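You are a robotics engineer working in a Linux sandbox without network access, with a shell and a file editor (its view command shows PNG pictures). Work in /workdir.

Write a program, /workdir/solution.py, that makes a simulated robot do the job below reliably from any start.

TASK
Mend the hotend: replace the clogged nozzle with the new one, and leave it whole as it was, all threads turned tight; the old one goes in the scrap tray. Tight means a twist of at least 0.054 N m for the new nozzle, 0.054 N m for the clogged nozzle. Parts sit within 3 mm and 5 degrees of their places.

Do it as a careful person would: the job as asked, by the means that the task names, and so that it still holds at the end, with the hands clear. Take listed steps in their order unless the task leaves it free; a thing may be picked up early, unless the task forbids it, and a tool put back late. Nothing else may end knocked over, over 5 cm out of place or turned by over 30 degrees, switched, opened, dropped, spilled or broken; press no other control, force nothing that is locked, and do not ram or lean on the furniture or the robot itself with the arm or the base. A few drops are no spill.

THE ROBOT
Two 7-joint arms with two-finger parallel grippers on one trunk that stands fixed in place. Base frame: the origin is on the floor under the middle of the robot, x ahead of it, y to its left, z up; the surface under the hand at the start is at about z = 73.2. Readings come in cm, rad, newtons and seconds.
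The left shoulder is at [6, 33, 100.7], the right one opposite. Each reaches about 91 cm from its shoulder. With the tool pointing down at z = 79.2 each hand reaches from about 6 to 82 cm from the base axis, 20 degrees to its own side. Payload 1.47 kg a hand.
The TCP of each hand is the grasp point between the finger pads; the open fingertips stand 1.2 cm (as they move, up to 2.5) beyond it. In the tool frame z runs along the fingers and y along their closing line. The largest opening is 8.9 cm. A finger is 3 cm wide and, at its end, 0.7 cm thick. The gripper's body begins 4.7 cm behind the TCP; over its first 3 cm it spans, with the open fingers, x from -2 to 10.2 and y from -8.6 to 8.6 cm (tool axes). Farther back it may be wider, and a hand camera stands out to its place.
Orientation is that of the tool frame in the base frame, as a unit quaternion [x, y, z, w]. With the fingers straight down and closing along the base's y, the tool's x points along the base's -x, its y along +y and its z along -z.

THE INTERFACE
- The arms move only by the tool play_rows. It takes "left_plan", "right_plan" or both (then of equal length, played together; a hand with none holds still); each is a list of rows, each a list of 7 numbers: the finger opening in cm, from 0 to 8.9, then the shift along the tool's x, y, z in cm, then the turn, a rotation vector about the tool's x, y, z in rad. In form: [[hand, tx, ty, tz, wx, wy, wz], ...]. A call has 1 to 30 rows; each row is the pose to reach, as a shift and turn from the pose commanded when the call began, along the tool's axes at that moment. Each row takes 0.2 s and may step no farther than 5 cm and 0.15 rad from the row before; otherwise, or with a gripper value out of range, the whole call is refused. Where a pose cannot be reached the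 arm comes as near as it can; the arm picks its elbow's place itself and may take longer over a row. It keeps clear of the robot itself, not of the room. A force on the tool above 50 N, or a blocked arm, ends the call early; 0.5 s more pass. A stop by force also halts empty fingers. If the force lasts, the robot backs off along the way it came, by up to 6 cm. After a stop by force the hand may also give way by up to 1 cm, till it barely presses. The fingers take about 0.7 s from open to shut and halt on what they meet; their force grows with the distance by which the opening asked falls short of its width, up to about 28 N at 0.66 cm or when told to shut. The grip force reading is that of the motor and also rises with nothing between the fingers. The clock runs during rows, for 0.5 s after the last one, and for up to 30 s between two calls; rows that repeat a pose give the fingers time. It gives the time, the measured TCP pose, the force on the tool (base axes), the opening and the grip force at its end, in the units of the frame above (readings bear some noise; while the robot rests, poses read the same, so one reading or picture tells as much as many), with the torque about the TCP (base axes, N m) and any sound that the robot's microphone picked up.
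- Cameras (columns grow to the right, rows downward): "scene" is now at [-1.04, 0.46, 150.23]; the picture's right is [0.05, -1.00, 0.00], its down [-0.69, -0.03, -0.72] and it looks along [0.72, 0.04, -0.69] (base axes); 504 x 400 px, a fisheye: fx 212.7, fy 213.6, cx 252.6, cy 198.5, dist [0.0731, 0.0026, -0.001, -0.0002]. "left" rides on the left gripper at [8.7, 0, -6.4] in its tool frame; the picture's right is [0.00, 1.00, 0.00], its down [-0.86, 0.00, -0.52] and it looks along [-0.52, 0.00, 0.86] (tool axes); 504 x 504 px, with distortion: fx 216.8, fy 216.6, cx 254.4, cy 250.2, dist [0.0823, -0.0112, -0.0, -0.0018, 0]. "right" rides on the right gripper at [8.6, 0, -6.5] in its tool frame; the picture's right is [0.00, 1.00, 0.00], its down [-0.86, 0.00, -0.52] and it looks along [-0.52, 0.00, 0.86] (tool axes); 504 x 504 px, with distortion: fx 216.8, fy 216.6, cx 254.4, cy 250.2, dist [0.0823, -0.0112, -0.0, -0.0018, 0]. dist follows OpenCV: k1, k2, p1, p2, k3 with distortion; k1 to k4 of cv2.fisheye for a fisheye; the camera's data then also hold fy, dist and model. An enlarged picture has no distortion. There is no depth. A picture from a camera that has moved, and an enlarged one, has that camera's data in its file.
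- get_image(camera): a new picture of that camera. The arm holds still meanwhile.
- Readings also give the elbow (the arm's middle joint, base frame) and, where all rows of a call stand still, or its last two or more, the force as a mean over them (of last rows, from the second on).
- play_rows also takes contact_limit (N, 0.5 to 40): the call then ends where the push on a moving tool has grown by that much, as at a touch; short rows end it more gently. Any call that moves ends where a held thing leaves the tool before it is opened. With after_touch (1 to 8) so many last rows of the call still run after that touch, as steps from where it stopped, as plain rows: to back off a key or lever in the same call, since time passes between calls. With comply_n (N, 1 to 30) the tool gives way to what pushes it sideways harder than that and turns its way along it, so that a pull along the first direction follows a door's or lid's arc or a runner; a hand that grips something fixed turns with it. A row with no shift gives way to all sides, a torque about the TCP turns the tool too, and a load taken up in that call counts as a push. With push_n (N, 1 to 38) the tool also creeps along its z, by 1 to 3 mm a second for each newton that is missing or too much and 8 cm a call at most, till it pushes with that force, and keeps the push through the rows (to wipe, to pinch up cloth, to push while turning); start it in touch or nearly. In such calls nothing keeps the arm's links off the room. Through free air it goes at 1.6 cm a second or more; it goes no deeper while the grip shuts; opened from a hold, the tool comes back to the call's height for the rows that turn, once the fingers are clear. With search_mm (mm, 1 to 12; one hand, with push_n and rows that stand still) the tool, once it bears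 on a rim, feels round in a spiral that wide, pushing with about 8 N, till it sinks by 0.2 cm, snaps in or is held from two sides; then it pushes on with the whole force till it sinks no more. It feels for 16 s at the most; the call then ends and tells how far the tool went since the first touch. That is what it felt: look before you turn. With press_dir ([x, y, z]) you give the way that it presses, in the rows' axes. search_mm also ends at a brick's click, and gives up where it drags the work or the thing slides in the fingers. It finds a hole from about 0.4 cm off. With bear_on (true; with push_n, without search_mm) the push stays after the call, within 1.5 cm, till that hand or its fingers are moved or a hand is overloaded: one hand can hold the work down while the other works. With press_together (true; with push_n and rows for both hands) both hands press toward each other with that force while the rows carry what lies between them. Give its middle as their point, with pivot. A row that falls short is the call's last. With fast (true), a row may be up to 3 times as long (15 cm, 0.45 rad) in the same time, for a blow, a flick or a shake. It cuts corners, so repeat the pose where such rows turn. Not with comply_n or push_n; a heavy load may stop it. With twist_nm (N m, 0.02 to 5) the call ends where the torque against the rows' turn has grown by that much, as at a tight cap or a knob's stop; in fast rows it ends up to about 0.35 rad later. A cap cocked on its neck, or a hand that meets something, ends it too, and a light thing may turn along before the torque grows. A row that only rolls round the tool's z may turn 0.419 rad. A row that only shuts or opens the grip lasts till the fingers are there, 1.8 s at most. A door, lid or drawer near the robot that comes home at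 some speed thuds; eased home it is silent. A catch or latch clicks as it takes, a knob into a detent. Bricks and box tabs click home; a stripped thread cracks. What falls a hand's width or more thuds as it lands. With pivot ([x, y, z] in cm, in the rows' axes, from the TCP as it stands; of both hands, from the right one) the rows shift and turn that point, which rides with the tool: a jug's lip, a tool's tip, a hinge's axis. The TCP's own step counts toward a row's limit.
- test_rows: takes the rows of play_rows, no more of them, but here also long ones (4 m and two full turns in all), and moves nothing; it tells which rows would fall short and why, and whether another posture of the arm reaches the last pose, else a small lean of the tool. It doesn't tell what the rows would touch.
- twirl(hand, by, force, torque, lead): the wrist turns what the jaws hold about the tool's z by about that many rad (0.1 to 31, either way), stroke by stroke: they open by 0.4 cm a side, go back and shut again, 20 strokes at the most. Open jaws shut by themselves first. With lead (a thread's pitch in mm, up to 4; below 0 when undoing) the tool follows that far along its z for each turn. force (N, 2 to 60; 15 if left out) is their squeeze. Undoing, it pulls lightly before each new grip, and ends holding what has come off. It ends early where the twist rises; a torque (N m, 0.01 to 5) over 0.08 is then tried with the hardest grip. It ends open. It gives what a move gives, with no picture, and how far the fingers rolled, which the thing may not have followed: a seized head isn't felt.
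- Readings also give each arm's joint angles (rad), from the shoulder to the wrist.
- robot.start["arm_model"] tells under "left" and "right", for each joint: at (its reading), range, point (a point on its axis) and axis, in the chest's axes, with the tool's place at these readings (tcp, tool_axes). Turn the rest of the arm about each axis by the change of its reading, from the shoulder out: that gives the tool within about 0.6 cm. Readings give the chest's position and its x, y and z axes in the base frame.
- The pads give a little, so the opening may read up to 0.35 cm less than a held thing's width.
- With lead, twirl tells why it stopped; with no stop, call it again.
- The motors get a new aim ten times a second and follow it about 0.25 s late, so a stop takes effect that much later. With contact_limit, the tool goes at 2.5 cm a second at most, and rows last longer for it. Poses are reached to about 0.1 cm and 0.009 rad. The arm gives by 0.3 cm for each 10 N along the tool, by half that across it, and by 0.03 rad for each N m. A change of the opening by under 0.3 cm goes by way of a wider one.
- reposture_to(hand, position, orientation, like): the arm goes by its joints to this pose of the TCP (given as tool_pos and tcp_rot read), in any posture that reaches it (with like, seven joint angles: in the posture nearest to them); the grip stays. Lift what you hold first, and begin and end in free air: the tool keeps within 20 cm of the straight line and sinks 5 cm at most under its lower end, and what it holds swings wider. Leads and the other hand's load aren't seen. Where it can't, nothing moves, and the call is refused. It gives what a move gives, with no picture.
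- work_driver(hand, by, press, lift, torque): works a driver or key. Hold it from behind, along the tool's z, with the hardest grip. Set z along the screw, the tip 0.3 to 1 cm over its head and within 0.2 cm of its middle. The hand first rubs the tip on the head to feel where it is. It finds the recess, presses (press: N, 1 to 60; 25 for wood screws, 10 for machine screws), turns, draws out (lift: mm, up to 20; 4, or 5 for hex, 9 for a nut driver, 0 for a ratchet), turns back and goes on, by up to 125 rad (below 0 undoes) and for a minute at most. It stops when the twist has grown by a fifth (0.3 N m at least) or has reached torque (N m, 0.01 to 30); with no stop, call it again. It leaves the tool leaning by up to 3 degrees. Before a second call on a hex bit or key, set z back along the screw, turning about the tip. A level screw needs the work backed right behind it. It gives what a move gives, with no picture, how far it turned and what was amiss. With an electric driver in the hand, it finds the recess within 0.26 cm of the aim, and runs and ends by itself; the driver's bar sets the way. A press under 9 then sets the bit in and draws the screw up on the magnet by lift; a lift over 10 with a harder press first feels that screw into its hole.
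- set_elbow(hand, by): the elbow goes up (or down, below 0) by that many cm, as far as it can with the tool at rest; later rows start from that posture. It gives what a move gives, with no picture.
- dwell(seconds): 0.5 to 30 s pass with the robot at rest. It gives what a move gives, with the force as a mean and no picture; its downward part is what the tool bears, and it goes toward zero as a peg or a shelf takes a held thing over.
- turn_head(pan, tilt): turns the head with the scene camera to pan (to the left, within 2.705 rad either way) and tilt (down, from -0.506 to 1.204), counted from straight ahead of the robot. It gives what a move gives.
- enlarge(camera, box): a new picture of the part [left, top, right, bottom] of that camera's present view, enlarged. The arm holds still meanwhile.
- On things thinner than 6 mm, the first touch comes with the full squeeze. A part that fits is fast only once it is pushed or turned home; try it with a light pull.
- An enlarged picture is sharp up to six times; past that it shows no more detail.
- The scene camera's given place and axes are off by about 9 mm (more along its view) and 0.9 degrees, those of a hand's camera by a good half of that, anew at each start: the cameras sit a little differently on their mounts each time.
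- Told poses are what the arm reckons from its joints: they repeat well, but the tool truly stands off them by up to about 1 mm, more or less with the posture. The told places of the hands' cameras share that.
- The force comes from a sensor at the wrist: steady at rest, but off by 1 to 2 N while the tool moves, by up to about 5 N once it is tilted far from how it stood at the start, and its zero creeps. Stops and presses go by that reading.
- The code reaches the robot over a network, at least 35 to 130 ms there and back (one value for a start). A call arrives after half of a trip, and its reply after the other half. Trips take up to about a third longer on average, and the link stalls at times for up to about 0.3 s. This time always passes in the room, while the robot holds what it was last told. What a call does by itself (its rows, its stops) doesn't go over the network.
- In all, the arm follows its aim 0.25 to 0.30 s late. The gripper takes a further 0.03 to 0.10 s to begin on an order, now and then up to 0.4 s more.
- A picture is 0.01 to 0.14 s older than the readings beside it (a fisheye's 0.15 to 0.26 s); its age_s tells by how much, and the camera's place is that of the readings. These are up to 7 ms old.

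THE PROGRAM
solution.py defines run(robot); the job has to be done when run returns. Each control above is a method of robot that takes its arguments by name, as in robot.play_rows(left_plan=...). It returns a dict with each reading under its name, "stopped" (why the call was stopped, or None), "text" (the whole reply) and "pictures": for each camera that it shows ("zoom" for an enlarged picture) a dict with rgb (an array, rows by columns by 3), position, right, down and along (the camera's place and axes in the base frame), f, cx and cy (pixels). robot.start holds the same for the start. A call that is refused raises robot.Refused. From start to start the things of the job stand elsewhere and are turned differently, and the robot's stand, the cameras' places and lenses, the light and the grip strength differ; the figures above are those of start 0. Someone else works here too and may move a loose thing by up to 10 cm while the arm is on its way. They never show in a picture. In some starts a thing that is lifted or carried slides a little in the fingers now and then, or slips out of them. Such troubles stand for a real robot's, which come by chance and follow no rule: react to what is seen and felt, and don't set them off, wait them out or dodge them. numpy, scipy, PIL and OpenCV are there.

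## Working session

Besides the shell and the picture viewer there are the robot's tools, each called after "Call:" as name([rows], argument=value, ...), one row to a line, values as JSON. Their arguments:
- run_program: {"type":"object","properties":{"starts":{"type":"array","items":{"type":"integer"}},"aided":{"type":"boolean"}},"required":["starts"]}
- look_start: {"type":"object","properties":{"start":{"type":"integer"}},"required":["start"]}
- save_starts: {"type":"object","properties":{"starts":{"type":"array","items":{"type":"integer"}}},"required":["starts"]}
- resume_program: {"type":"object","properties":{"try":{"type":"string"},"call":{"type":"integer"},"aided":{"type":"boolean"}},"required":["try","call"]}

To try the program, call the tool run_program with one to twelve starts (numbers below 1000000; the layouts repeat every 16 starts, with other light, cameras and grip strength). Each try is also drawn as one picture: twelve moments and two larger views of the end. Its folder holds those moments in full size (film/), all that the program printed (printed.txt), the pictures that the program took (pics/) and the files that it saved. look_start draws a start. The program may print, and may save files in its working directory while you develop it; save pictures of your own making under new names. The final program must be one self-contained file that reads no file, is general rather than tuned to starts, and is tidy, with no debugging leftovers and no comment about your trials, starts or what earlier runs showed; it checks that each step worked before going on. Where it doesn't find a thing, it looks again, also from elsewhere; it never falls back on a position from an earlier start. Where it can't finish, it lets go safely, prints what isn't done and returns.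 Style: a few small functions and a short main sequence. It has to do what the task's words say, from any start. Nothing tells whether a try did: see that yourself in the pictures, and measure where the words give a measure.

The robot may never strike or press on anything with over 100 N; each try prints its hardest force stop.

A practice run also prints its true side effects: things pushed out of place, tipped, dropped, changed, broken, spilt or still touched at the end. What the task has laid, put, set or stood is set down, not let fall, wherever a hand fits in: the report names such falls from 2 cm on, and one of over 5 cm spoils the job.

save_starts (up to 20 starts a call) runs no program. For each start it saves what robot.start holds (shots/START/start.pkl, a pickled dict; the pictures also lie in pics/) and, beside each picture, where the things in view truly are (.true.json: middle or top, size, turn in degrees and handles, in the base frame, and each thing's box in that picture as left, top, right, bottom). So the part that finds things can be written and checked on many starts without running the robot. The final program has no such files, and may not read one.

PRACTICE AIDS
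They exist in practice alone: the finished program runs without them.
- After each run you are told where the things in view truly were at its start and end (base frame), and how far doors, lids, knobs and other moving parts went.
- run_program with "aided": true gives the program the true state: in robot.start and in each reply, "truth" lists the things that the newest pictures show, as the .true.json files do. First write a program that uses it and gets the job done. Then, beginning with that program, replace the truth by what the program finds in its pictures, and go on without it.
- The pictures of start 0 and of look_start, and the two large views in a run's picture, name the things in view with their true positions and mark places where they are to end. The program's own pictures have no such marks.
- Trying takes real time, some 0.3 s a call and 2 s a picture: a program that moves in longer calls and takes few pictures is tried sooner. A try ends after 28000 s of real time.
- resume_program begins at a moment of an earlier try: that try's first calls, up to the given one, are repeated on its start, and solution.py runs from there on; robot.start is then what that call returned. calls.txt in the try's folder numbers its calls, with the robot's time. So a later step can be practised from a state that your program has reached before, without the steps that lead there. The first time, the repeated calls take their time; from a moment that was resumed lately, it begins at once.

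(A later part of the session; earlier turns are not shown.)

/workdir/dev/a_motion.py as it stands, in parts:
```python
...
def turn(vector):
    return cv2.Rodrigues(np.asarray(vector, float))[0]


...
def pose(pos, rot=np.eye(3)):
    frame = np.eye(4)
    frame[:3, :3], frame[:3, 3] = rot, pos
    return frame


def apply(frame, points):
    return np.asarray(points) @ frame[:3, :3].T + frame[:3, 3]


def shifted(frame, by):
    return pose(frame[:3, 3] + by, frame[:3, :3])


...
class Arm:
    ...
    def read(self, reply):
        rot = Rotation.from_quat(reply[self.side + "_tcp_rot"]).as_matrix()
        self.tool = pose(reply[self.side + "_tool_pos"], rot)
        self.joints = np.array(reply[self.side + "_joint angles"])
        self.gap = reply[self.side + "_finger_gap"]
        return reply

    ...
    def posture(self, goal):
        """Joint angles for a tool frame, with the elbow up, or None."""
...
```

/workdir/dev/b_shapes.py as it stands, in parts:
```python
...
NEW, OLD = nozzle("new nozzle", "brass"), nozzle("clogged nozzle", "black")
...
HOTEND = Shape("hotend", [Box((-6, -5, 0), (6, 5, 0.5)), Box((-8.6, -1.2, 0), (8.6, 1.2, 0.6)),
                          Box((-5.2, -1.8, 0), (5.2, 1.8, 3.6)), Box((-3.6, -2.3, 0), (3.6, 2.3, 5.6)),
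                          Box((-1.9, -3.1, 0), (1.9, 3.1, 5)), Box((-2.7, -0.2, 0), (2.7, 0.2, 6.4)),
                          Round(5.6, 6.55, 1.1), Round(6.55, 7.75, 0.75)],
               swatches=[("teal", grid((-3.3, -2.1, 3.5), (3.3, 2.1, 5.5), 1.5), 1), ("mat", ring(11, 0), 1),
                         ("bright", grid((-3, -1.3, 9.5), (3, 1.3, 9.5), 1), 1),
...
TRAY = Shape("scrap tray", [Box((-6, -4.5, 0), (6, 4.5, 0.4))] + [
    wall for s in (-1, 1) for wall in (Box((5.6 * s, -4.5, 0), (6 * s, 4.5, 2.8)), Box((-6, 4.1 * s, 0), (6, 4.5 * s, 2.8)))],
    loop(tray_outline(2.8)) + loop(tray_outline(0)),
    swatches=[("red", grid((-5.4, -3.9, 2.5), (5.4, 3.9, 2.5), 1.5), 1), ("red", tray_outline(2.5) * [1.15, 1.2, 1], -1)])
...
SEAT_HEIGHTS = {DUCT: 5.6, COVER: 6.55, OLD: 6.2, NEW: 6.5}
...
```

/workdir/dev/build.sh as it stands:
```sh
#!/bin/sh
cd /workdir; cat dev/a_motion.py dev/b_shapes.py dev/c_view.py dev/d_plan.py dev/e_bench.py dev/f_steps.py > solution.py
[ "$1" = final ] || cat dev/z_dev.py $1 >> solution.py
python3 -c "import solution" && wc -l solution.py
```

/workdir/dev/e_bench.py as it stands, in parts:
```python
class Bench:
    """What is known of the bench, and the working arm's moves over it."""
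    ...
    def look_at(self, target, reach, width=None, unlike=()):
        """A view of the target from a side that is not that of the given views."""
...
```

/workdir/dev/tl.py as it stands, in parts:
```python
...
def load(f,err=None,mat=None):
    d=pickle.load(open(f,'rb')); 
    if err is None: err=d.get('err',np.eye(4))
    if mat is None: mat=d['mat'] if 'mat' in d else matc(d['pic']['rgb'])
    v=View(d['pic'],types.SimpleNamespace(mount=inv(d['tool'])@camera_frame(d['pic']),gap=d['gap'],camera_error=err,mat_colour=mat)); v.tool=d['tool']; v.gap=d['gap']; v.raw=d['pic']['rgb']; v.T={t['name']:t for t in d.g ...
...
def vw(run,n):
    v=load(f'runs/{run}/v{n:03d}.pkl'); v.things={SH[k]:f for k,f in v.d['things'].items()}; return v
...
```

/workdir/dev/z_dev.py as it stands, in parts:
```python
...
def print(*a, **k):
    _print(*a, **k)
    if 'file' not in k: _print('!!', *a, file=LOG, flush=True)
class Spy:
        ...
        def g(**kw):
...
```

```bash
cd /workdir; cat dev/f_steps.py dev/z_dev.py
```

```text
# Places for a held thing: each gives the tool frames that put it there.

def on_table(bench, shape, held):
    free = np.minimum(bench.space, distance(bench.others(shape), bench.mat + Z) - 1)
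    costs = 0.1 * np.maximum(11 - free, 0) + 0.01 * norm(bench.mat - bench.things[HOTEND][:3, 3], axis=1)
    places = []
    for _ in range(6):
        best = costs.argmin()
        places.append((costs[best], np.r_[bench.mat[best, :2], bench.table]))
        costs[norm(bench.mat - bench.mat[best], axis=1) < 6] = np.inf
    return placings(shape, held, places, [(0, yaw) for yaw in YAWS[::2]], [(0, 0), (5, np.pi / 2), (5, -np.pi / 2)])


def in_tray(bench, shape, held):
    places = [(0.1 * norm(p), apply(bench.things[TRAY], p + 0.4 * Z)) for p in grid((-2.5, -1, 0), (2.5, 1, 0), 2.4)]
    leans = [(lean ** 2, lean) for lean in np.radians(np.arange(-105, 106, 15))]
    return placings(shape, held, places, [(0, yaw) for yaw in YAWS[::2]], leans)


def on_seat(bench, shape, held):
    seat = bench.seats[shape]
    spins = [(0.2 * abs(by) * (shape is not NEW), heading(seat) + by) for by in (YAWS if shape.round else (0, np.pi))]
    return placings(shape, held, [(0, seat[:3, 3])] + [(1, seat[:3, 3] + 0.4 * Z)] * (shape is NEW), spins, [(0, 0)])


def is_seated(bench, shape, frame, within=0.25):
    seat = bench.seats[shape]
    return apart(frame, seat)[0] < within and frame[2, 2] > np.cos(0.07)


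# The steps.

def survey(bench):
    """Raise both hands, find the hotend, choose the arm, true up its camera and find the other things."""
    arms = bench.arm, bench.idle
    for arm in arms:
        for place in (arm.tool[0, 3], 0.9 * arm.tool[1, 3], 122), (45, 21 * np.sign(arm.shoulder[1]), 128):
            arm.move(pose(place, pointing(0)), step=4)
    for tilt in (0, 0.3, -0.3):
        for arm in arms * bool(tilt):
            arm.move(pose(arm.tool[:3, 3], pointing(0, tilt)))
        wide = [arm.look() for arm in arms]
        bench.map_mat(wide)
        merit, hotend = bench.sight(HOTEND, wide)
        if merit > 0.04:
            break
    else:
        raise Trouble("the hotend is not to be found")
    leaflet = bench.sight(LEAFLET, wide)[1]
    if norm(arms[0].shoulder - hotend[:3, 3]) - 0.3 * norm(arms[0].shoulder - leaflet[:3, 3]) > \
            norm(arms[1].shoulder - hotend[:3, 3]) - 0.3 * norm(arms[1].shoulder - leaflet[:3, 3]):
        bench.idle, bench.arm = arms
        wide.reverse()
    close = [arm.look(hotend[:3, 3], 70) for arm in (bench.arm, bench.idle)]
    bench.things = {HOTEND: hotend, LEAFLET: leaflet, IDLE_HAND: bench.idle.tool}
    calibrate(bench, shifted(bench.sight(HOTEND, close[:1])[1], Z * SEAT_HEIGHTS[DUCT]))
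    for shape, view in (LEAFLET, wide[0]), (BLOCK, close[0]), (TRAY, close[0]):
        share, frame = fit(shape, bench.sight(shape, [view])[1], [view], ON_TABLE, roam=6)
        if share > 0.3:
            bench.things[shape] = frame
    merit, frame = bench.sight(NEW, close)
    if merit > 0.04:
        bench.things[NEW] = frame


def calibrate(bench, duct):
    """Views of the duct from all round give both its frame and the camera's true place on the hand."""
    arm, views = bench.arm, []
    bench.things[DUCT] = duct
    home = np.arctan2(*(arm.shoulder - duct[:3, 3])[1::-1])
    for yaw, tilt in np.radians([(135, 0), (90, 20), (45, 0), (-45, 0), (-90, 20), (-135, 0)]):
        tool = bench.choose([(0, pose(duct[:3, 3] + Z * (8 + 6 * tilt), pointing(home + yaw, tilt)))])
        if tool is not None:
            bench.go(tool)
            views.append(arm.look(apply(duct, DUCT.middle), 13))
    if len(views) < 3:
        raise Trouble("the hotend is out of reach")
    for by in (0, 0.3, -0.3):
        arm.camera_error[:] = np.eye(4)
        share, frame = fit(DUCT, duct @ pose(np.zeros(3), turn(Z * by)), views, [1, 1, 1, 0, 0, 0.1], roam=90, calibrate=True)
        if share > 0.4:
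            break
    else:
        raise Trouble("the fan duct is not as it should be")
    hotend = shifted(frame, -Z * SEAT_HEIGHTS[DUCT])
    bench.table, bench.things[HOTEND] = hotend[2, 3], hotend
    bench.seats = {shape: shifted(hotend, Z * height) for shape, height in SEAT_HEIGHTS.items()}
    bench.things.update({shape: bench.seats[shape] for shape in (DUCT, COVER, OLD)})


def reach_for(bench, shape, grasp):
    """Bring the open fingers round a thing, unless it has been moved."""
    arm = bench.arm
    arm.grip(shape.open)
    bench.go(None if grasp is None else shifted(grasp, Z * HOVER))
    if not bench.still_there(shape):
        raise Trouble(f"the {shape.name} has moved")
    arm.move(shifted(grasp, Z * 0.5), step=0.5, contact_limit=4)
    if apart(arm.tool, grasp)[0] < 0.8:
        arm.move(grasp, step=0.15, contact_limit=3)
    if apart(arm.tool, grasp)[0] > 0.3:
        raise Trouble(f"the fingers met something on the way to the {shape.name}")


def take(bench, shape, place):
    """Grasp a located thing so that it can go to the place, and lift it. Gives the place that the grasp suits."""
    arm, frame = bench.arm, bench.things[shape]
    gaps, mounted = (shape.width, shape.open), is_seated(bench, shape, frame, 0.45)
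    for place in place, on_table:
        grasp = bench.choose(grasps(shape, frame), gaps, shape, lambda tool: bench.choose(
            place(bench, shape, squared(shape, inv(tool) @ frame)), gaps, shape) is not None)
        if grasp is not None:
            break
    reach_for(bench, shape, grasp)
    arm.grip(0)
    if abs(arm.gap - shape.width) > 0.35:
        raise Trouble(f"the fingers missed the {shape.name}")
    held = squared(shape, inv(arm.tool) @ frame)
    if shape is OLD and mounted:
        unscrew(bench)
    bench.load, bench.held = shape, held
    del bench.things[shape]
    bench.look_in_hand(first=True)
    bench.move(shifted(arm.tool, Z * HOVER), step=0.6)
    return place


def unscrew(bench):
    for _ in range(5):
        why = bench.arm.twirl(-25)[1]
        if "come off" in why:
            return
        if "nothing" in why:
            break
    raise Trouble("the clogged nozzle did not come off its thread")


def put(bench, place):
    """Take the load to the place, lower it till it bears and let go."""
    shape = bench.load
    for _ in range(4):
        if place is in_tray:
            bench.locate(TRAY)
        goal = bench.choose(place(bench, shape, bench.held), (shape.width, shape.open))
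        bench.go(None if goal is None else shifted(goal, Z * HOVER))
        if place is not in_tray or bench.still_there(TRAY):
            break
    else:
        raise Trouble("the scrap tray does not stay in its place")
    target = goal @ bench.held
    bench.look_in_hand()
    if place is on_seat:
        feel_home(bench, target, *FITS[shape])
    elif abs(lower(bench, target, 0.8, 2.5)[2]) > 0.7:
        raise Trouble(f"the {shape.name} does not come to rest where it should")
    let_go(bench)


def lower(bench, target, height, push):
    """Lower the load from this height over its target till it bears. Gives where it is, from the target."""
    goal = target @ inv(bench.held)
    if not bench.move(shifted(goal, Z * height), step=0.5, contact_limit=push + 2):
        bench.arm.settle(shifted(goal, Z * height))
        bench.move(shifted(goal, -Z * 0.8), step=0.15, contact_limit=push)
    return bench.arm.tool[:3, 3] - goal[:3, 3]


def feel_home(bench, target, push, rims):
    """Try where the part is most likely to go in, given each rim that it has passed or caught on."""
    offsets = grid((-0.3, -0.3, 0), (0.3, 0.3, 0), 0.02)
    belief = np.exp(-(norm(offsets, axis=1) / 0.09) ** 2) + 0.005
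    fits, height = norm(offsets[:, None] - offsets, axis=2) < rims[-1][1], rims[0][0]
    for _ in range(12):
        aim = offsets[(fits @ belief).argmax()]
        *aside, height = aim + lower(bench, shifted(target, aim), height + 0.35, push)
        if height < rims[-1][0] - 0.33:
            return
        for level, play in rims:
            passed = height < level - 0.33
            belief *= np.where((norm(offsets[:, :2] - aside, axis=1) < play) == passed, 1, 0.1)
            if not passed:
                break
        bench.move(shifted(bench.arm.tool, Z * 0.35))
        bench.look_in_hand()
    raise Trouble(f"the {bench.load.name} does not go down into its place")


def let_go(bench):
    arm, shape = bench.arm, bench.load
    bench.things[shape], bench.load = arm.tool @ bench.held, None
    arm.grip(shape.open)
    bench.move(shifted(arm.tool, Z * HOVER), step=1)


def back_off(bench):
    """After a mishap, get the hand empty and into free air."""
    if not bench.load:
        bench.arm.grip(min(bench.arm.gap + 1.8, OPEN))
    bench.rise()
    if bench.load:
        put(bench, on_table)


def bring(bench, shape, place):
    """Move a thing to a place, unless a look shows that it is there. Tells whether it was."""
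    frame = bench.locate(shape)
    middle = apply(frame, shape.middle)
    if place is on_table:
        there = HOTEND.distance(apply(inv(bench.things[HOTEND]), middle[None]))[0] > shape.size / 2 + 1
    elif place is in_tray:
        there = TRAY in bench.things and np.all(abs(apply(inv(bench.things[TRAY]), middle)) < (5.5, 4, 2.8))
    else:
        there = is_seated(bench, shape, frame)
    if not there:
        if place is in_tray and TRAY not in bench.things:
            bench.locate(TRAY)
        put(bench, take(bench, shape, place))
    return there


def tighten(bench):
    """Turn the new nozzle in till the twist rises. Tells whether it did."""
    arm, rolled = bench.arm, 0
    upright = [option for option in grasps(NEW, bench.seats[NEW]) if option[0] < 0.01]
    reach_for(bench, NEW, bench.choose(upright, (NEW.width, NEW.open), NEW))
    for _ in range(4):
        by, why = arm.twirl(30, torque=TORQUE)
        rolled += by
        if why:
            break
    if "torque asked for" not in why:
        raise Trouble("the new nozzle does not get tight")
    bench.things[NEW] = bench.seats[OLD]
    back_off(bench)
    return True


def insist(bench, step, *arguments):
    """Repeat a step till it tells that its end is reached."""
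    for _ in range(8):
        try:
            if step(bench, *arguments):
                return
        except (Trouble, bench.arm.robot.Refused) as trouble:
            print(f"Trying again: {trouble}.")
            with contextlib.suppress(Trouble, bench.arm.robot.Refused):
                back_off(bench)
            if bench.load:
                break
    raise Trouble("it would not work")


STEPS = [("take off the fan duct", bring, DUCT, on_table), ("take off the heater cover", bring, COVER, on_table),
         ("put the clogged nozzle in the scrap tray", bring, OLD, in_tray), ("set in the new nozzle", bring, NEW, on_seat),
         ("tighten the new nozzle", tighten), ("refit the heater cover", bring, COVER, on_seat),
         ("refit the fan duct", bring, DUCT, on_seat)]


def run(robot):
    bench, left = Bench(robot), list(STEPS)
    try:
        survey(bench)
        while left:
            insist(bench, *left[0][1:])
            left.pop(0)
        print("The hotend is mended.")
    except (Trouble, robot.Refused) as trouble:
        print(f"Stopped: {trouble}. Not done: {'; '.join(step[0] for step in left)}.")


import pickle, time, os
np.set_printoptions(suppress=True, precision=2, linewidth=200)
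DBG = dict(n=0, calls=0, truth={}, bench=None, clock=0)
def _wrap(owner, name, after=None, before=None):
    old = owner[name] if isinstance(owner, dict) else getattr(owner, name)
    def new(*a, **k):
        if before: before(*a, **k)
        t = time.process_time(); r = old(*a, **k); DBG['dt'] = time.process_time() - t
        if after: after(r, *a, **k)
        return r
    if isinstance(owner, dict): owner[name] = new
    else: setattr(owner, name, new)
def log(*a): print('[%d %.0f]' % (DBG['calls'], DBG['clock']), *a, file=LOG, flush=True)
LOG = open('log.txt', 'w') if os.getcwd() != '/workdir' else None
_print = print
def print(*a, **k):
    _print(*a, **k)
    if 'file' not in k: _print('!!', *a, file=LOG, flush=True)
class Spy:
    def __init__(s, robot): s.r = robot
    def __getattr__(s, k):
        f = getattr(s.r, k)
        if k in ('start', 'Refused'): return f
        def g(**kw):
            DBG['calls'] += 1
            r = f(**kw); DBG['clock'] = r.get('clock', DBG['clock']); DBG['last'] = r
            if 'clock' in r: DBG['read'] = r
            for t in r.get('truth') or []: DBG['truth'][t['name']] = t
            if k in ('get_image', 'enlarge'): DBG['pic'] = list(r['pictures'].values())[0]
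            if k == 'twirl' or r.get('stopped'):
                side = DBG['bench'].arm.side
                if 'as much as was asked' not in str(r.get('stopped')) or kw.get('contact_limit') in (4, 4.5, 7, 16): log('   ', k, kw.get('contact_limit', ''), 'stopped:', str(r.get('stopped'))[:150], r.get('fingers rolled', ''), 'z', r[side + '_tool_pos'][2], 'F', r[side + '_wrist_force'], 'gap', r[side + '_finger_gap'])
            return r
        return g
def _looked(v, arm, *a):
    DBG['n'] += 1; v.n = DBG['n']; b = DBG['bench']
    pickle.dump(dict(pic=DBG['pic'], tool=v.tool, mount=arm.mount, gap=arm.gap, err=arm.camera_error.copy(), mat=arm.mat_colour, truth=DBG['last'].get('truth'), side=arm.side,
        things={s.name: f for s, f in b.things.items()}, table=b.table), open('v%03d.pkl' % v.n, 'wb'))
_wrap(Arm, 'look', _looked)
def _err(shape, F):
    t = DBG['truth'].get(shape.name)
    return '%s %s' % (apply(F, shape.middle) - t['centre'], t.get('tilt')) if t and 'centre' in t else ''
def _best(r, shape, starts, views, slacks, **k):
    m, F = r; kind = 'hand' if 'axes' in k else 'fit'
    extra = apply(inv(views[0].tool) @ F, Z * shape.hold[0]) if kind == 'hand' else ''
    log(' ', kind, shape.name, 'v', [v.n for v in views], 'merit %.2f' % m, 'at', F[:3, 3], 'axis', F[:3, 2], 'hd %.0f' % np.degrees(heading(F)), 'shift', apply(F, shape.middle) - apply(starts[0], shape.middle), extra, 'err', _err(shape, F), '%.1fs' % DBG['dt'])
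    pickle.dump((shape.name, starts, [v.n for v in views], F, m), open('f%03d.pkl' % views[-1].n, 'wb'))
_wrap(globals(), 'best_fit', _best)
_wrap(Bench, 'sight', lambda r, b, shape, views: log('  sight', shape.name, [v.n for v in views], '%.2f' % r[0], r[1][:3, 3], '%.0f' % np.degrees(heading(r[1])), '%.1fs' % DBG['dt']))
_wrap(globals(), 'fit', lambda r, shape, *a, **k: log('  fit', shape.name, '%.2f' % r[0], r[1][:3, 3], '%.1f' % np.degrees(heading(r[1]))) if k.get('calibrate') or k.get('roam') == 6 else None)
def _ori(T): return 'yaw %.0f tilt %.0f' % (np.degrees(np.arctan2(-T[0, 1], T[1, 1]) * 1), np.degrees(np.arcsin(-T[2, 0])))
_wrap(globals(), 'reach_for', before=lambda b, s, g: log('reach', s.name, None if g is None else '%s %s room %.2f' % (g[:3, 3], _ori(g), b.room(g, s.open, s))))
_wrap(globals(), 'let_go', before=lambda b: log('let go', b.load.name, (b.arm.tool @ b.held)[:3, 3], _ori(b.arm.tool)))
_wrap(Bench, 'choose', lambda r, *a, **k: log('  slow choose %.1fs' % DBG['dt']) if DBG['dt'] > 3 else None)
_wrap(Bench, '__init__', lambda r, b, robot: DBG.update(bench=b))
_wrap(globals(), 'insist', before=lambda b, step, *a: log('=====', step.__name__, *[getattr(x, 'name', None) or x.__name__ for x in a]))
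_wrap(globals(), 'lower', lambda r, b, target, h, push: log('   lower', b.load.name, 'aim', target[:2, 3], 'got', r, 'F', DBG['read'][b.arm.side + '_wrist_force']))
_wrap(Bench, 'look_in_hand', lambda r, b, first=False: log('      held', apply(b.held, Z * b.load.hold[0]), 'pitch %.1f' % np.degrees(np.arctan2(-b.held[0, 2], -b.held[2, 2])), 'depth %.2f' % b.depth_error, 'err', _err(b.load, b.arm.tool @ b.held)))
_run = run
def run(robot):
    _run(Spy(robot)); log('end')
```

```bash
cd /workdir; dev/build.sh; nproc; cat dev/tl.py dev/fp.py
```

```text
1040 solution.py
2
import pickle,glob,json,time,types
for _f in ('a_motion','b_shapes','c_view','d_plan','e_bench','f_steps'): exec(open(f'dev/{_f}.py').read())
np.set_printoptions(suppress=True, precision=3, linewidth=220)
errs=pickle.load(open('dev/errs.pkl','rb'))
def matc(rgb):
    p=rgb.reshape(-1,3).astype(float); return np.median(p[(p[:,1]>1.05*p[:,0])&(p[:,1]>p[:,2])&(p[:,1]>50)],0)
def load(f,err=None,mat=None):
    d=pickle.load(open(f,'rb')); 
    if err is None: err=d.get('err',np.eye(4))
    if mat is None: mat=d['mat'] if 'mat' in d else matc(d['pic']['rgb'])
    v=View(d['pic'],types.SimpleNamespace(mount=inv(d['tool'])@camera_frame(d['pic']),gap=d['gap'],camera_error=err,mat_colour=mat)); v.tool=d['tool']; v.gap=d['gap']; v.raw=d['pic']['rgb']; v.T={t['name']:t for t in d.get('truth') or []}; v.d=d; return v
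def draw(v,items,k=1,others=()):
    im=cv2.resize(v.raw[:,:,::-1],None,fx=k,fy=k,interpolation=cv2.INTER_CUBIC).copy()
    for sh,F in items:
        P=apply(F,sh.edges(apply(np.linalg.inv(F),v.eye()))[0]); P=P[in_sight(P,v.eye(),[(sh,F),v.fingers,*others])]
        for u in (np.clip(v.project(P),-99,999)+.5)*k-.5: cv2.circle(im,(int(u[0]*16),int(u[1]*16)),14,(255,0,255),-1,cv2.LINE_AA,4)
    return im
def sheet(ims,cols,out='/tmp/a.png',size=None):
    if size: ims=[cv2.resize(i,(size,size),interpolation=cv2.INTER_AREA) for i in ims]
    ims=list(ims)
    while len(ims)%cols: ims.append(ims[0]*0)
    cv2.imwrite(out,np.vstack([np.hstack(ims[i:i+cols]) for i in range(0,len(ims),cols)]))
def tune(make,par,sets,names=None,steps=(.04,.02,.01),slack=None):
    def cost(p):
        sh=make(**p); c=0
        for F,V in sets:
            if slack is not None: F=fit(sh,F,V,slack)[1]
            for v in V:
                P,N,fo,w=match_edges(sh,F,v,(),5); m=((v.project(apply(F,P))-fo)*N).sum(1); c+=np.sum(w*np.exp(-m**2/3))
        return c
    best=cost(par)
    for st in steps:
        for k in names or par:
            for sg in (1,-1):
                while True:
                    p=dict(par); p[k]=round(p[k]+sg*st,3); c=cost(p)
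                    if c>best+1e-4: par,best=p,c
                    else: break
    return par,best
def yaws(n,span=2*np.pi): return np.array([turn(Z*a) for a in np.arange(n)*span/n])
def truth0(s):
    T={}
    for f in glob.glob(f'shots/{s%16}/pics/*.true.json'):
        for t in json.load(open(f))['things']: T[t['name']]=t
    return T
SH={s.name:s for s in (NEW,OLD,COVER,DUCT,HOTEND,BLOCK,TRAY,LEAFLET,IDLE_HAND)}
def vw(run,n):
    v=load(f'runs/{run}/v{n:03d}.pkl'); v.things={SH[k]:f for k,f in v.d['things'].items()}; return v
def fitpic(run,n):
    name,starts,ns,F,m=pickle.load(open(f'runs/{run}/f{n:03d}.pkl','rb')); out=[]
    for k in ns:
        v=vw(run,k); im=draw(v,[(SH[name],F)],others=[(s,f) for s,f in v.things.items() if s.name!=name]); cv2.putText(im,f'{run} {k} {m:.2f}',(4,18),0,.6,(0,255,255),2); out.append(im)
    return out
import sys; exec(open('dev/tl.py').read())
ims=[]; run=None
for a in sys.argv[3:]:
    if '_' in a: run=a
    elif a[0]=='v': ims.append(vw(run,int(a[1:])).raw[:,:,::-1].copy())
    else: ims+=fitpic(run,int(a))
sheet(ims,int(sys.argv[1]),size=int(sys.argv[2]))
```

Call:
run_program(starts=[0,2,4,9], aided=true)

```text
start 0: the program ran to its end; ended at 512 s after 273 calls; force stops 0; side effects: none; picture: runs/017_start0/film.png
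truly, at the start (base frame, cm): new nozzle middle [47.7, -7.2, 73.9], turned 66.0 degrees; heater cover middle [59.0, -2.5, 81.0], turned -180.0 degrees; fan duct middle [59.0, -2.5, 80.8], turned -180.0 degrees; clogged nozzle middle [59.0, -2.5, 81.2], turned -180.0 degrees; scrap top [74.3, -1.4, 73.6], turned -148.0 degrees; hotend leaflet middle [65.7, -33.2, 86.5], turned -178.0 degrees
truly, at the end (base frame, cm): new nozzle middle [47.7, -7.2, 73.9], turned 66.0 degrees; heater cover middle [42.1, 9.0, 74.4], turned 179.0 degrees; fan duct middle [36.0, -17.0, 75.1], turned -180.0 degrees; clogged nozzle middle [56.1, -16.0, 74.9], turned 180.0 degrees; scrap top [74.3, -1.4, 73.6], turned -148.0 degrees; hotend leaflet middle [65.7, -33.2, 86.5], turned -178.0 degrees; scrap tray middle [74.3, -1.4, 74.6], turned -148.0 degrees; terminal plug middle [98.2, -3.3, 75.0], turned -180.0 degrees
Trying again: it found no way there; nothing moved.
Trying again: it found no way there; nothing moved.
Trying again: it found no way there; nothing moved.
Trying again: it found no way there; nothing moved.
Trying again: it found no way there; nothing moved.
Trying again: it found no way there; nothing moved.
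Trying again: it found no way there; nothing moved.
Trying again: it found no way there; nothing moved.
Stopped: it would not work. Not done: put the clogged nozzle in the scrap tray; set in the new nozzle; tighten the new nozzle; refit the heater cover; refit the fan duct.

start 2: the program ran to its end; ended at 1060 s after 708 calls; force stops 0; side effects: none; picture: runs/017_start2/film.png
truly, at the start (base frame, cm): new nozzle middle [79.4, -21.3, 74.9], turned -131.0 degrees; heater cover middle [72.5, -16.0, 81.0], turned -90.0 degrees; fan duct middle [72.5, -16.0, 80.8], turned -90.0 degrees; scrap top [63.0, 2.6, 73.6], turned -78.0 degrees; scrap tray middle [63.0, 2.6, 74.6], turned -78.0 degrees
truly, at the end (base frame, cm): new nozzle middle [72.5, -16.0, 81.2], turned -124.0 degrees; heater cover middle [72.5, -16.0, 81.0], turned -66.0 degrees; fan duct middle [72.5, -16.0, 80.8], turned -90.0 degrees; clogged nozzle middle [64.3, 2.1, 75.3], turned -61.0 degrees; scrap top [63.0, 2.6, 73.6], turned -78.0 degrees; hotend leaflet middle [96.5, -21.2, 86.5], turned -104.0 degrees; scrap tray middle [63.0, 2.6, 74.6], turned -78.0 degrees; terminal plug middle [73.4, 23.2, 75.0], turned -90.0 degrees
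Trying again: the fan duct does not go down into its place.
Trying again: the fan duct does not go down into its place.
Trying again: the fan duct does not go down into its place.
Trying again: the fan duct does not go down into its place.
The hotend is mended.

start 4: the program ran to its end; ended at 592 s after 302 calls; force stops 0; side effects: none; picture: runs/017_start4/film.png
truly, at the start (base frame, cm): new nozzle middle [38.7, 3.7, 75.3], turned 101.0 degrees; heater cover middle [59.0, 2.5, 81.0], turned -180.0 degrees; fan duct middle [59.0, 2.5, 80.8], turned -180.0 degrees; clogged nozzle middle [59.0, 2.5, 81.2], turned 180.0 degrees; scrap top [74.9, 11.0, 73.6], turned -179.0 degrees; hotend leaflet middle [69.5, -26.6, 86.5], turned -173.0 degrees
truly, at the end (base frame, cm): new nozzle middle [59.0, 2.5, 81.2], turned 102.0 degrees; heater cover middle [59.0, 2.5, 81.0], turned 180.0 degrees; fan duct middle [59.0, 2.5, 80.8], turned 180.0 degrees; clogged nozzle middle [74.1, 10.0, 75.3], turned 179.0 degrees; scrap top [74.9, 11.0, 73.6], turned -179.0 degrees; scrap tray middle [74.9, 11.0, 74.6], turned -179.0 degrees; hotend leaflet middle [69.5, -26.6, 86.5], turned -173.0 degrees; terminal plug middle [98.2, 1.7, 75.0], turned 180.0 degrees
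Trying again: the new nozzle does not go down into its place.
The hotend is mended.

start 9: the program ran to its end; ended at 518 s after 273 calls; force stops 0; side effects: none; picture: runs/017_start9/film.png
truly, at the start (base frame, cm): new nozzle middle [50.9, 2.1, 75.3], turned -98.0 degrees; heater cover middle [59.0, 2.5, 81.0], turned -180.0 degrees; fan duct middle [59.0, 2.5, 80.8], turned -180.0 degrees; clogged nozzle middle [59.0, 2.5, 81.2], turned -180.0 degrees; scrap top [79.5, 0.0, 73.6], turned -167.0 degrees; hotend leaflet middle [58.6, -20.4, 86.5], turned -173.0 degrees
truly, at the end (base frame, cm): new nozzle middle [50.9, 2.1, 75.3], turned -98.0 degrees; heater cover middle [59.0, 16.0, 74.4], turned -179.0 degrees; fan duct middle [42.0, 14.1, 75.1], turned 180.0 degrees; clogged nozzle middle [76.1, 14.0, 74.9], turned -119.0 degrees; scrap top [79.5, 0.0, 73.6], turned -167.0 degrees; scrap tray middle [79.5, 0.0, 74.6], turned -167.0 degrees; terminal plug middle [98.2, 1.7, 75.0], turned -180.0 degrees; flat fuse middle [101.0, 6.7, 75.0], turned -90.0 degrees; terminal plug middle [104.0, 1.7, 74.9], turned -180.0 degrees; flat fuse middle [107.0, 6.7, 75.0], turned -90.0 degrees; fan bridge middle [104.0, -4.1, 75.8], turned -180.0 degrees; terminal plug middle [109.8, 1.7, 74.9], turned -180.0 degrees; hotend leaflet middle [58.6, -20.4, 86.5], turned -173.0 degrees
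Trying again: it found no way there; nothing moved.
Trying again: it found no way there; nothing moved.
Trying again: it found no way there; nothing moved.
Trying again: it found no way there; nothing moved.
Trying again: it found no way there; nothing moved.
Trying again: it found no way there; nothing moved.
Trying again: it found no way there; nothing moved.
Trying again: it found no way there; nothing moved.
Stopped: it would not work. Not done: put the clogged nozzle in the scrap tray; set in the new nozzle; tighten the new nozzle; refit the heater cover; refit the fan duct.
```

```bash
cd /workdir; cut -c1-230 runs/017_start0/log.txt | head -120; grep -n -i "refus\|no way" runs/017_start0/calls.txt | head -3 | cut -c1-400
```

```text
[6 6]   sight hotend [1, 2] 0.17 [58.8  -3.29 73.2 ] 6 0.2s
[6 6]   sight leaflet [1, 2] 0.72 [ 67.5  -39.31  73.2 ] 180 1.1s
[8 6]   sight hotend [3] 0.26 [58.2  -3.29 73.2 ] 0 0.1s
[20 24]   fit fan duct 0.73 [59.01 -2.5  78.83] -0.4
[20 24]   sight leaflet [1] 0.59 [ 66.   -39.31  73.23] 180 0.4s
[20 24]   fit leaflet 0.92 [ 65.67 -39.26  73.23] -178.7
[20 24]   sight nozzle holder [3] 0.62 [40.2  -3.88 73.23] 0 0.0s
[20 24]   fit nozzle holder 1.00 [39.78 -3.57 73.23] -0.3
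[20 24]   sight scrap tray [3] 1.00 [73.8  -1.5  73.23] 30 0.1s
[20 24]   fit scrap tray 0.79 [73.88 -1.54 73.23] 31.3
[20 24]   sight new nozzle [3, 4] 0.57 [45.78 -5.91 74.98] 60 0.0s
[20 24] ===== bring fan duct on_table
[24 33]   fit fan duct v [11, 12] merit 0.47 at [58.99 -2.5  78.81] axis [0. 0. 1.] hd -0 shift [-0.02 -0.   -0.02]  err [-0.01 -0.   -0.04] 0 2.5s
[24 33] reach fan duct [58.99 -2.5  82.59] yaw -90 tilt 0 room 2.10
[27 41]   fit fan duct v [13] merit 0.51 at [59.   -2.5  78.81] axis [0. 0. 1.] hd -0 shift [0.01 0.   0.  ]  err [ 0.    0.   -0.04] 0 0.1s
[31 47]   hand fan duct v [14] merit 0.36 at [59.01 -2.5  78.83] axis [-0.  0.  1.] hd -0 shift [0.02 0.   0.02] [-0.01  0.02  1.03] err [ 0.01 -0.   -0.02] 0 0.4s
[31 47]       held [-0.02  0.02  1.04] pitch -0.4 depth 0.02 err [ 0.01 -0.01 -0.03] 0
[34 52]   hand fan duct v [15] merit 0.41 at [ 35.83 -16.98  79.25] axis [-0.  0.  1.] hd -0 shift [0.   0.02 0.02] [0.   0.02 1.02] err [-0.07 -0.08  0.1 ] 0 0.4s
[34 52]       held [-0.02  0.02  1.04] pitch -0.4 depth 0.03 err [ 0.1  -0.01  0.06] 0
[39 60]    lower fan duct aim [ 36. -17.] got [-0.01 -0.03 -0.03] F [0.0, -0.2, 0.1]
[39 60] let go fan duct [ 35.99 -17.05  73.2 ] yaw -90 tilt -0
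[46 72]   fit fan duct v [16, 17] merit 0.66 at [ 35.97 -17.03  73.18] axis [0. 0. 1.] hd -0 shift [-0.02  0.02 -0.02]  err [-0.03 -0.03  0.03] 0 1.8s
[46 72] ===== bring heater cover on_table
[50 81]   fit heater cover v [18, 19] merit 0.77 at [59.02 -2.49 79.81] axis [0. 0. 1.] hd 1 shift [0.01 0.01 0.03]  err [0.02 0.01 0.06] 0 2.3s
[50 81] reach heater cover [59.02 -2.49 83.21] yaw 90 tilt 0 room 0.98
[53 88]   fit heater cover v [20] merit 0.75 at [59.03 -2.49 79.81] axis [0. 0. 1.] hd 2 shift [0.01 0.   0.  ]  err [0.03 0.01 0.06] 0 0.1s
[57 94]   hand heater cover v [21] merit 0.64 at [59.02 -2.49 79.8 ] axis [0. 0. 1.] hd 1 shift [-0.02  0.01 -0.02] [-0.07  0.02  1.89] err [0.02 0.01 0.05] 0 0.4s
[57 94]       held [-0.05  0.02  1.88] pitch -0.3 depth -0.02 err [-0.03  0.    0.05] 0
[60 99]   hand heater cover v [22] merit 0.48 at [42.02  9.09 79.16] axis [ 0. -0.  1.] hd -0 shift [ 0.    0.05 -0.04] [-0.11  0.02  1.92] err [ 0.03  0.08 -0.09] 0 0.4s
[60 99]       held [-0.06  0.02  1.87] pitch -0.3 depth -0.06 err [-0.04  0.02 -0.03] 0
[65 107]    lower heater cover aim [42.  9.] got [ 0.01  0.02 -0.03] F [0.1, 0.0, 0.2]
[65 107] let go heater cover [42.03  9.   73.2 ] yaw 89 tilt -1
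[72 116]   fit heater cover v [23, 24] merit 0.86 at [42.07  9.01 73.2 ] axis [-0.  0.  1.] hd 4 shift [ 0.04  0.   -0.  ]  err [-0.03  0.01  0.05] 0 1.5s
[72 116] ===== bring clogged nozzle in_tray
[76 124]   fit clogged nozzle v [25, 26] merit 0.53 at [58.99 -2.49 79.44] axis [0. 0. 1.] hd -0 shift [-0.02  0.01  0.01]  err [-0.01  0.01 -0.01] 0 2.3s
[76 124] reach clogged nozzle [58.99 -2.49 83.66] yaw -90 tilt 0 room 0.76
[79 131]   fit clogged nozzle v [27] merit 0.56 at [58.99 -2.49 79.44] axis [0. 0. 1.] hd -1 shift [-0.  0.  0.]  err [-0.01  0.01 -0.01] 0 0.1s
[83 210]     twirl  stopped: None -16.406 z 83.93 F [0.1, 0.2, -0.4] gap 2.16
[84 226]     twirl  stopped: it has come off its thread and is still held -3.142 z 84.45 F [0.1, 0.3, -0.5] gap 1.4
[85 226]   hand clogged nozzle v [28] merit 0.14 at [59.01 -2.64 80.01] axis [ 0.07 -0.06  1.  ] hd 40 shift [ 0.21 -0.25 -0.23] [-0.37 -0.    2.38] err [ 0.12 -0.24 -0.25] 1 0.4s
[85 226]       held [-0.07  0.    2.09] pitch 4.7 depth -0.41 err [-0.05  0.02  0.04] 1
!! Trying again: it found no way there; nothing moved.
[91 236]   hand clogged nozzle v [30] merit 0.17 at [ 56.13 -16.17  79.02] axis [-0. -0.  1.] hd 30 shift [ 0.14 -0.21 -0.2 ] [-0.3   0.01  2.32] err [ 0.13 -0.17 -0.13] 5 0.4s
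[91 236]       held [-0.07  0.01  2.09] pitch 4.7 depth -0.32 err [0.05 0.04 0.06] 5
[96 244]    lower clogged nozzle aim [ 56. -16.] got [ 0.03 -0.03  0.04] F [0.3, 0.3, 0.1]
[96 244] let go clogged nozzle [ 56.03 -16.03  73.27] yaw -60 tilt 5
[103 254]   fit clogged nozzle v [31, 32] merit 0.56 at [ 56.08 -16.15  73.22] axis [-0. -0.  1.] hd 29 shift [ 0.05 -0.12 -0.05]  err [-0.02 -0.05  0.07] 0 1.7s
[103 254] reach clogged nozzle [ 56.08 -16.15  77.44] yaw -150 tilt 0 room 1.16
[106 259]   fit clogged nozzle v [33] merit 0.58 at [ 56.14 -16.13  73.22] axis [-0. -0.  1.] hd 29 shift [0.06 0.02 0.  ]  err [ 0.04 -0.03  0.07] 0 0.1s
[110 265]   hand clogged nozzle v [34] merit 0.13 at [ 55.89 -16.2   73.02] axis [ 0. -0.  1.] hd 29 shift [-0.2 -0.1 -0.2] [-0.2  -0.01  2.25] err [-0.21 -0.11 -0.23] 2 0.4s
[110 265]       held [ 0.01 -0.01  2.04] pitch -0.0 depth -0.30 err [-0.02 -0.06 -0.02] 2
!! Trying again: it found no way there; nothing moved.
[116 273]   hand clogged nozzle v [36] merit 0.15 at [ 55.48 -16.24  78.97] axis [0.   0.01 1.  ] hd 0 shift [-0.28 -0.01 -0.27] [-0.26  0.    2.31] err [-0.31  0.07 -0.28] 2 0.4s
[116 273]       held [0.01 0.   2.04] pitch -0.0 depth -0.39 err [-0.02  0.13 -0.07] 2
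[121 282]    lower clogged nozzle aim [ 56. -16.] got [ 0.05  0.02 -0.  ] F [0.2, 0.1, 0.1]
[121 282] let go clogged nozzle [ 56.05 -16.    73.23] yaw -180 tilt 0
[128 291]   fit clogged nozzle v [37, 38] merit 0.58 at [ 56.03 -15.99  73.18] axis [0. 0. 1.] hd -0 shift [-0.02  0.01 -0.05]  err [-0.07  0.01  0.03] 0 1.7s
[128 291] reach clogged nozzle [ 56.03 -15.98  77.4 ] yaw -90 tilt 0 room 1.31
[131 296]   fit clogged nozzle v [39] merit 0.53 at [ 56.07 -16.04  73.18] axis [0. 0. 1.] hd -0 shift [ 0.05 -0.04  0.  ]  err [-0.03 -0.03  0.03] 0 0.1s
[135 303]   hand clogged nozzle v [40] merit 0.14 at [ 56.01 -16.16  73.1 ] axis [ 0.   -0.06  1.  ] hd -1 shift [ 0.02 -0.3  -0.07] [-0.37  0.02  2.13] err [ 0.01 -0.17 -0.15] 1 0.4s
[135 303]       held [-0.17  0.02  1.94] pitch 3.7 depth -0.28 err [0.06 0.02 0.05] 1
!! Trying again: it found no way there; nothing moved.
[141 310]   hand clogged nozzle v [42] merit 0.17 at [ 55.94 -16.24  79.06] axis [-0.  0.  1.] hd -0 shift [ 0.   -0.22 -0.19] [-0.37  0.02  2.14] err [ 0.04 -0.24 -0.09] 4 0.4s
[141 310]       held [-0.16  0.02  1.94] pitch 3.7 depth -0.29 err [0.08 0.04 0.07] 4
[146 318]    lower clogged nozzle aim [ 56. -16.] got [-0.04 -0.02  0.01] F [0.5, 0.1, 0.0]
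[146 318] let go clogged nozzle [ 55.97 -16.03  73.25] yaw -90 tilt 4
[153 327]   fit clogged nozzle v [43, 44] merit 0.56 at [ 55.98 -16.09  73.24] axis [-0.  0.  1.] hd -0 shift [ 0.02 -0.06 -0.01]  err [-0.02  0.02  0.09] 0 1.7s
[153 327] reach clogged nozzle [ 55.98 -16.08  77.46] yaw -180 tilt 0 room 1.22
[156 332]   fit clogged nozzle v [45] merit 0.57 at [ 55.98 -16.1   73.24] axis [-0.  0.  1.] hd 0 shift [ 0.   -0.01  0.  ]  err [-0.02  0.01  0.09] 0 0.1s
[160 339]   hand clogged nozzle v [46] merit 0.17 at [ 55.8  -16.03  72.96] axis [-0.06  0.01  1.  ] hd -0 shift [-0.29 -0.02 -0.27] [-0.32  0.01  2.37] err [-0.31 -0.02 -0.29] 1 0.4s
[160 339]       held [-0.03  0.01  2.08] pitch 3.9 depth -0.41 err [-0.01 -0.06 -0.  ] 1
!! Trying again: it found no way there; nothing moved.
[166 345]   hand clogged nozzle v [48] merit 0.15 at [ 55.65 -15.99  78.94] axis [0. 0. 1.] hd -0 shift [-0.25 -0.01 -0.21] [-0.26  0.02  2.3 ] err [-0.25  0.02 -0.11] 4 0.4s
[166 345]       held [-0.03  0.02  2.08] pitch 3.9 depth -0.32 err [0.06 0.05 0.1 ] 4
[171 353]    lower clogged nozzle aim [ 56. -16.] got [-0.04  0.04  0.02] F [0.2, 0.3, -0.1]
[171 353] let go clogged nozzle [ 55.97 -15.96  73.25] yaw -180 tilt 4
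[178 362]   fit clogged nozzle v [49, 50] merit 0.53 at [ 55.85 -15.96  73.19] axis [-0.  0.  1.] hd 0 shift [-0.12  0.01 -0.05]  err [-0.06  0.05  0.04] 0 1.6s
[178 362] reach clogged nozzle [ 55.84 -15.95  77.41] yaw -90 tilt 0 room 1.34
[181 367]   fit clogged nozzle v [51] merit 0.57 at [ 55.87 -16.    73.19] axis [-0.  0.  1.] hd 0 shift [ 0.03 -0.05  0.  ]  err [-0.03  0.    0.04] 0 0.1s
[185 373]   hand clogged nozzle v [52] merit 0.14 at [ 55.85 -16.22  73.02] axis [-0.  0.  1.] hd 0 shift [ 0.01 -0.26 -0.13] [-0.28  0.01  2.32] err [-0.05 -0.22 -0.23] 1 0.4s
[185 373]       held [-0.08  0.01  2.12] pitch -0.1 depth -0.28 err [-0.05 -0.02  0.01] 1
!! Trying again: it found no way there; nothing moved.
[191 380]   hand clogged nozzle v [54] merit 0.15 at [ 55.97 -16.19  79.01] axis [ 0. -0.  1.] hd -0 shift [ 0.   -0.19 -0.19] [-0.28  0.01  2.32] err [-0.03 -0.19 -0.14] 1 0.4s
[191 380]       held [-0.08  0.01  2.13] pitch -0.1 depth -0.27 err [-0.    0.02  0.02] 1
[196 388]    lower clogged nozzle aim [ 56. -16.] got [-0.02  0.02  0.  ] F [0.2, 0.3, 0.1]
[196 388] let go clogged nozzle [ 55.97 -15.98  73.23] yaw -90 tilt -0
[203 401]   fit clogged nozzle v [55, 56] merit 0.50 at [ 56.02 -15.97  73.21] axis [0. 0. 1.] hd 0 shift [ 0.04  0.01 -0.02]  err [ 0.02 -0.07  0.06] 0 1.7s
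[203 401] reach clogged nozzle [ 56.02 -15.97  77.43] yaw -0 tilt 0 room 1.32
[206 407]   fit clogged nozzle v [57] merit 0.55 at [ 56.03 -15.95  73.21] axis [0. 0. 1.] hd 0 shift [0.01 0.02 0.  ]  err [ 0.03 -0.05  0.06] 0 0.1s
[210 413]   hand clogged nozzle v [58] merit 0.16 at [ 56.19 -15.95  73.  ] axis [ 0.06 -0.    1.  ] hd 0 shift [ 0.25 -0.01 -0.22] [-0.27 -0.01  2.41] err [ 0.3  -0.06 -0.25] 1 0.4s
[210 413]       held [-0.02 -0.01  2.17] pitch 3.6 depth -0.34 err [ 0.02 -0.08 -0.01] 1
!! Trying again: it found no way there; nothing moved.
[216 420]   hand clogged nozzle v [60] merit 0.15 at [ 56.22 -16.05  78.9 ] axis [-0. -0.  1.] hd 0 shift [ 0.26 -0.   -0.21] [-0.27 -0.01  2.4 ] err [ 0.32 -0.05 -0.15] 4 0.4s
[216 420]       held [-0.03 -0.01  2.17] pitch 3.6 depth -0.33 err [ 0.03 -0.02  0.05] 4
[221 429]    lower clogged nozzle aim [ 56. -16.] got [ 0.07 -0.03  0.03] F [0.2, -0.2, -0.3]
[221 429] let go clogged nozzle [ 56.07 -16.02  73.26] yaw -0 tilt 4
[228 442]   fit clogged nozzle v [61, 62] merit 0.54 at [ 56.16 -16.    73.22] axis [-0. -0.  1.] hd 0 shift [ 0.09  0.02 -0.04]  err [-0.04 -0.01  0.07] 0 1.8s
[228 442] reach clogged nozzle [ 56.16 -16.01  77.44] yaw -90 tilt 0 room 1.29
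[231 448]   fit clogged nozzle v [63] merit 0.56 at [ 56.16 -15.98  73.22] axis [-0. -0.  1.] hd 0 shift [-0.    0.02  0.  ]  err [-0.04  0.01  0.07] 0 0.1s
[235 454]   hand clogged nozzle v [64] merit 0.15 at [ 56.21 -16.08  73.02] axis [-0.   -0.06  1.  ] hd 0 shift [ 0.01 -0.17 -0.18] [-0.18  0.01  2.39] err [ 0.   -0.29 -0.23] 1 0.4s
[235 454]       held [0.   0.01 2.2 ] pitch 3.4 depth -0.26 err [ 0.   -0.09 -0.03] 1
!! Trying again: it found no way there; nothing moved.
[241 461]   hand clogged nozzle v [66] merit 0.17 at [ 55.89 -16.27  79.05] axis [0. 0. 1.] hd -0 shift [ 0.   -0.17 -0.15] [-0.16  0.02  2.37] err [-0.01 -0.26 -0.1 ] 4 0.4s
[241 461]       held [0.   0.02 2.2 ] pitch 3.4 depth -0.23 err [ 0.14 -0.05  0.13] 4
[246 470]    lower clogged nozzle aim [ 56. -16.] got [-0.01 -0.01 -0.  ] F [0.3, 0.1, -0.2]
[246 470] let go clogged nozzle [ 55.98 -15.99  73.23] yaw -91 tilt 3
[253 482]   fit clogged nozzle v [67, 68] merit 0.56 at [ 55.99 -16.01  73.24] axis [ 0.   -0.01  1.  ] hd -0 shift [ 0.   -0.02  0.01]  err [-0.01 -0.02  0.09] 0 1.7s
[253 482] reach clogged nozzle [ 55.99 -16.02  77.46] yaw -0 tilt 0 room 1.28
[256 487]   fit clogged nozzle v [69] merit 0.52 at [ 55.98 -16.03  73.24] axis [ 0.   -0.01  1.  ] hd 0 shift [-0.01 -0.02  0.  ]  err [-0.02 -0.04  0.09] 0 0.1s
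[260 494]   hand clogged nozzle v [70] merit 0.15 at [ 56.13 -16.05  73.04] axis [ 0.06 -0.    1.  ] hd -0 shift [ 0.21 -0.01 -0.2 ] [-0.24 -0.01  2.31] err [ 0.24 -0.05 -0.22] 1 0.4s
[260 494]       held [-0.02 -0.01  2.09] pitch 3.6 depth -0.30 err [-0.01 -0.05  0.01] 1
!! Trying again: it found no way there; nothing moved.
[266 501]   hand clogged nozzle v [72] merit 0.16 at [ 56.21 -16.05  78.99] axis [0.01 0.   1.  ] hd -0 shift [ 0.25 -0.   -0.21] [-0.27 -0.01  2.32] err [ 0.22 -0.05 -0.16] 3 0.4s
[266 501]       held [-0.03 -0.01  2.09] pitch 3.6 depth -0.33 err [0.06 0.01 0.11] 3
[271 509]    lower clogged nozzle aim [ 56. -16.] got [-0.02 -0.01  0.01] F [0.4, -0.2, 0.0]
[271 509] let go clogged nozzle [ 55.99 -16.    73.25] yaw 0 tilt 4
!! Stopped: it would not work. Not done: put the clogged nozzle in the scrap tray; set in the new nozzle; tighten the new nozzle; refit the heater cover; refit the fan duct.
[273 512] end
```

```bash
cd /workdir; sed -n 86,93p runs/017_start0/calls.txt | cut -c1-330; echo; grep -n -B3 -m1 "no way" runs/017_start9/log.txt | cut -c1-150;  sed -n 86,93p runs/017_start9/calls.txt | cut -c1-330; ls runs/017_start0 | grep -v pkl
```

```text
86 229.8 s play_rows
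87 232.6 s reposture_to
88 232.7 s enlarge
89 235.7 s reposture_to
90 235.8 s enlarge
91 239.1 s play_rows
92 239.9 s play_rows
93 240.8 s play_rows

41-[84 218]     twirl  stopped: it has come off its thread and is still held -3.142 z 84.56 F [-0.5, 0.2, -0.5] gap 1.39
42-[85 218]   hand clogged nozzle v [28] merit 0.15 at [59.21  2.36 80.09] axis [-0.01 -0.    1.  ] hd 62 shift [ 0.23 -0.11 -0.25] [-0.26  0.02  2.41
43-[85 218]       held [-0.01  0.02  2.16] pitch 0.0 depth -0.36 err [0.01 0.   0.18] 0
44:!! Trying again: it found no way there; nothing moved.
86 220.9 s play_rows
87 222.8 s reposture_to
88 222.8 s enlarge
89 224.7 s reposture_to
90 224.8 s enlarge
91 228.0 s play_rows
92 228.8 s play_rows
93 229.6 s play_rows
calls.txt
film
film.png
log.txt
pics
printed.txt
solution.py
```

```bash
cd /workdir; cat >> dev/tl.py <<'EOF'
def bench_at(run,n):
    s=int(run.split('start')[1])%16; st=pickle.load(open(f'shots/{s}/start.pkl','rb'))
    b=Bench(types.SimpleNamespace(start=st)); v=vw(run,n)
    if v.d['side']!='left': b.arm,b.idle=b.idle,b.arm
    b.things=v.things; b.table=v.d['table']; b.arm.tool=v.tool; b.arm.gap=v.gap; b.arm.joints=b.arm.posture(v.tool); b.arm.camera_error=v.d['err']
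    H=b.things[HOTEND]; b.seats={sh:shifted(H,Z*h) for sh,h in SEAT_HEIGHTS.items()}
    return b,v
EOF
python3 - <<'EOF'
exec(open('dev/tl.py').read())
for run in '017_start0','017_start9':
    b,v=bench_at(run,29)
    print(b.arm.tool[:3,3],b.arm.joints, b.arm.model['range'].T)
    b.load,b.held=OLD,pose([0,0,4],turn(X*np.pi))
    b.arm.travel=lambda g,j: print('travel',g[:3,3],j)
    b.arm.look=lambda *a:None
    b.look_at(apply(b.things[TRAY],TRAY.middle),26,19,[v])
EOF
```

```text
[69.431  6.018 97.093] [ 0.401  1.027  0.006  0.467 -0.006  1.648  2.501] [[-3.054 -2.025 -3.054 -0.052 -3.054 -1.658 -3.054]
 [ 3.054  2.059  3.054  3.159  3.054  3.107  3.054]]
travel [64.661 -1.56  88.323] [ 0.567  0.623  0.007  1.497 -0.235  0.781 -2.422]
[74.37   7.731 88.338] [0.296 0.845 0.007 1.114 0.242 0.972 2.28 ] [[-3.054 -2.025 -3.054 -0.052 -3.054 -1.658 -3.054]
 [ 3.054  2.059  3.054  3.159  3.054  3.107  3.054]]
travel [69.812 -0.229 88.358] [ 0.513  0.765  0.006  1.26  -0.199  0.864 -2.515]
```

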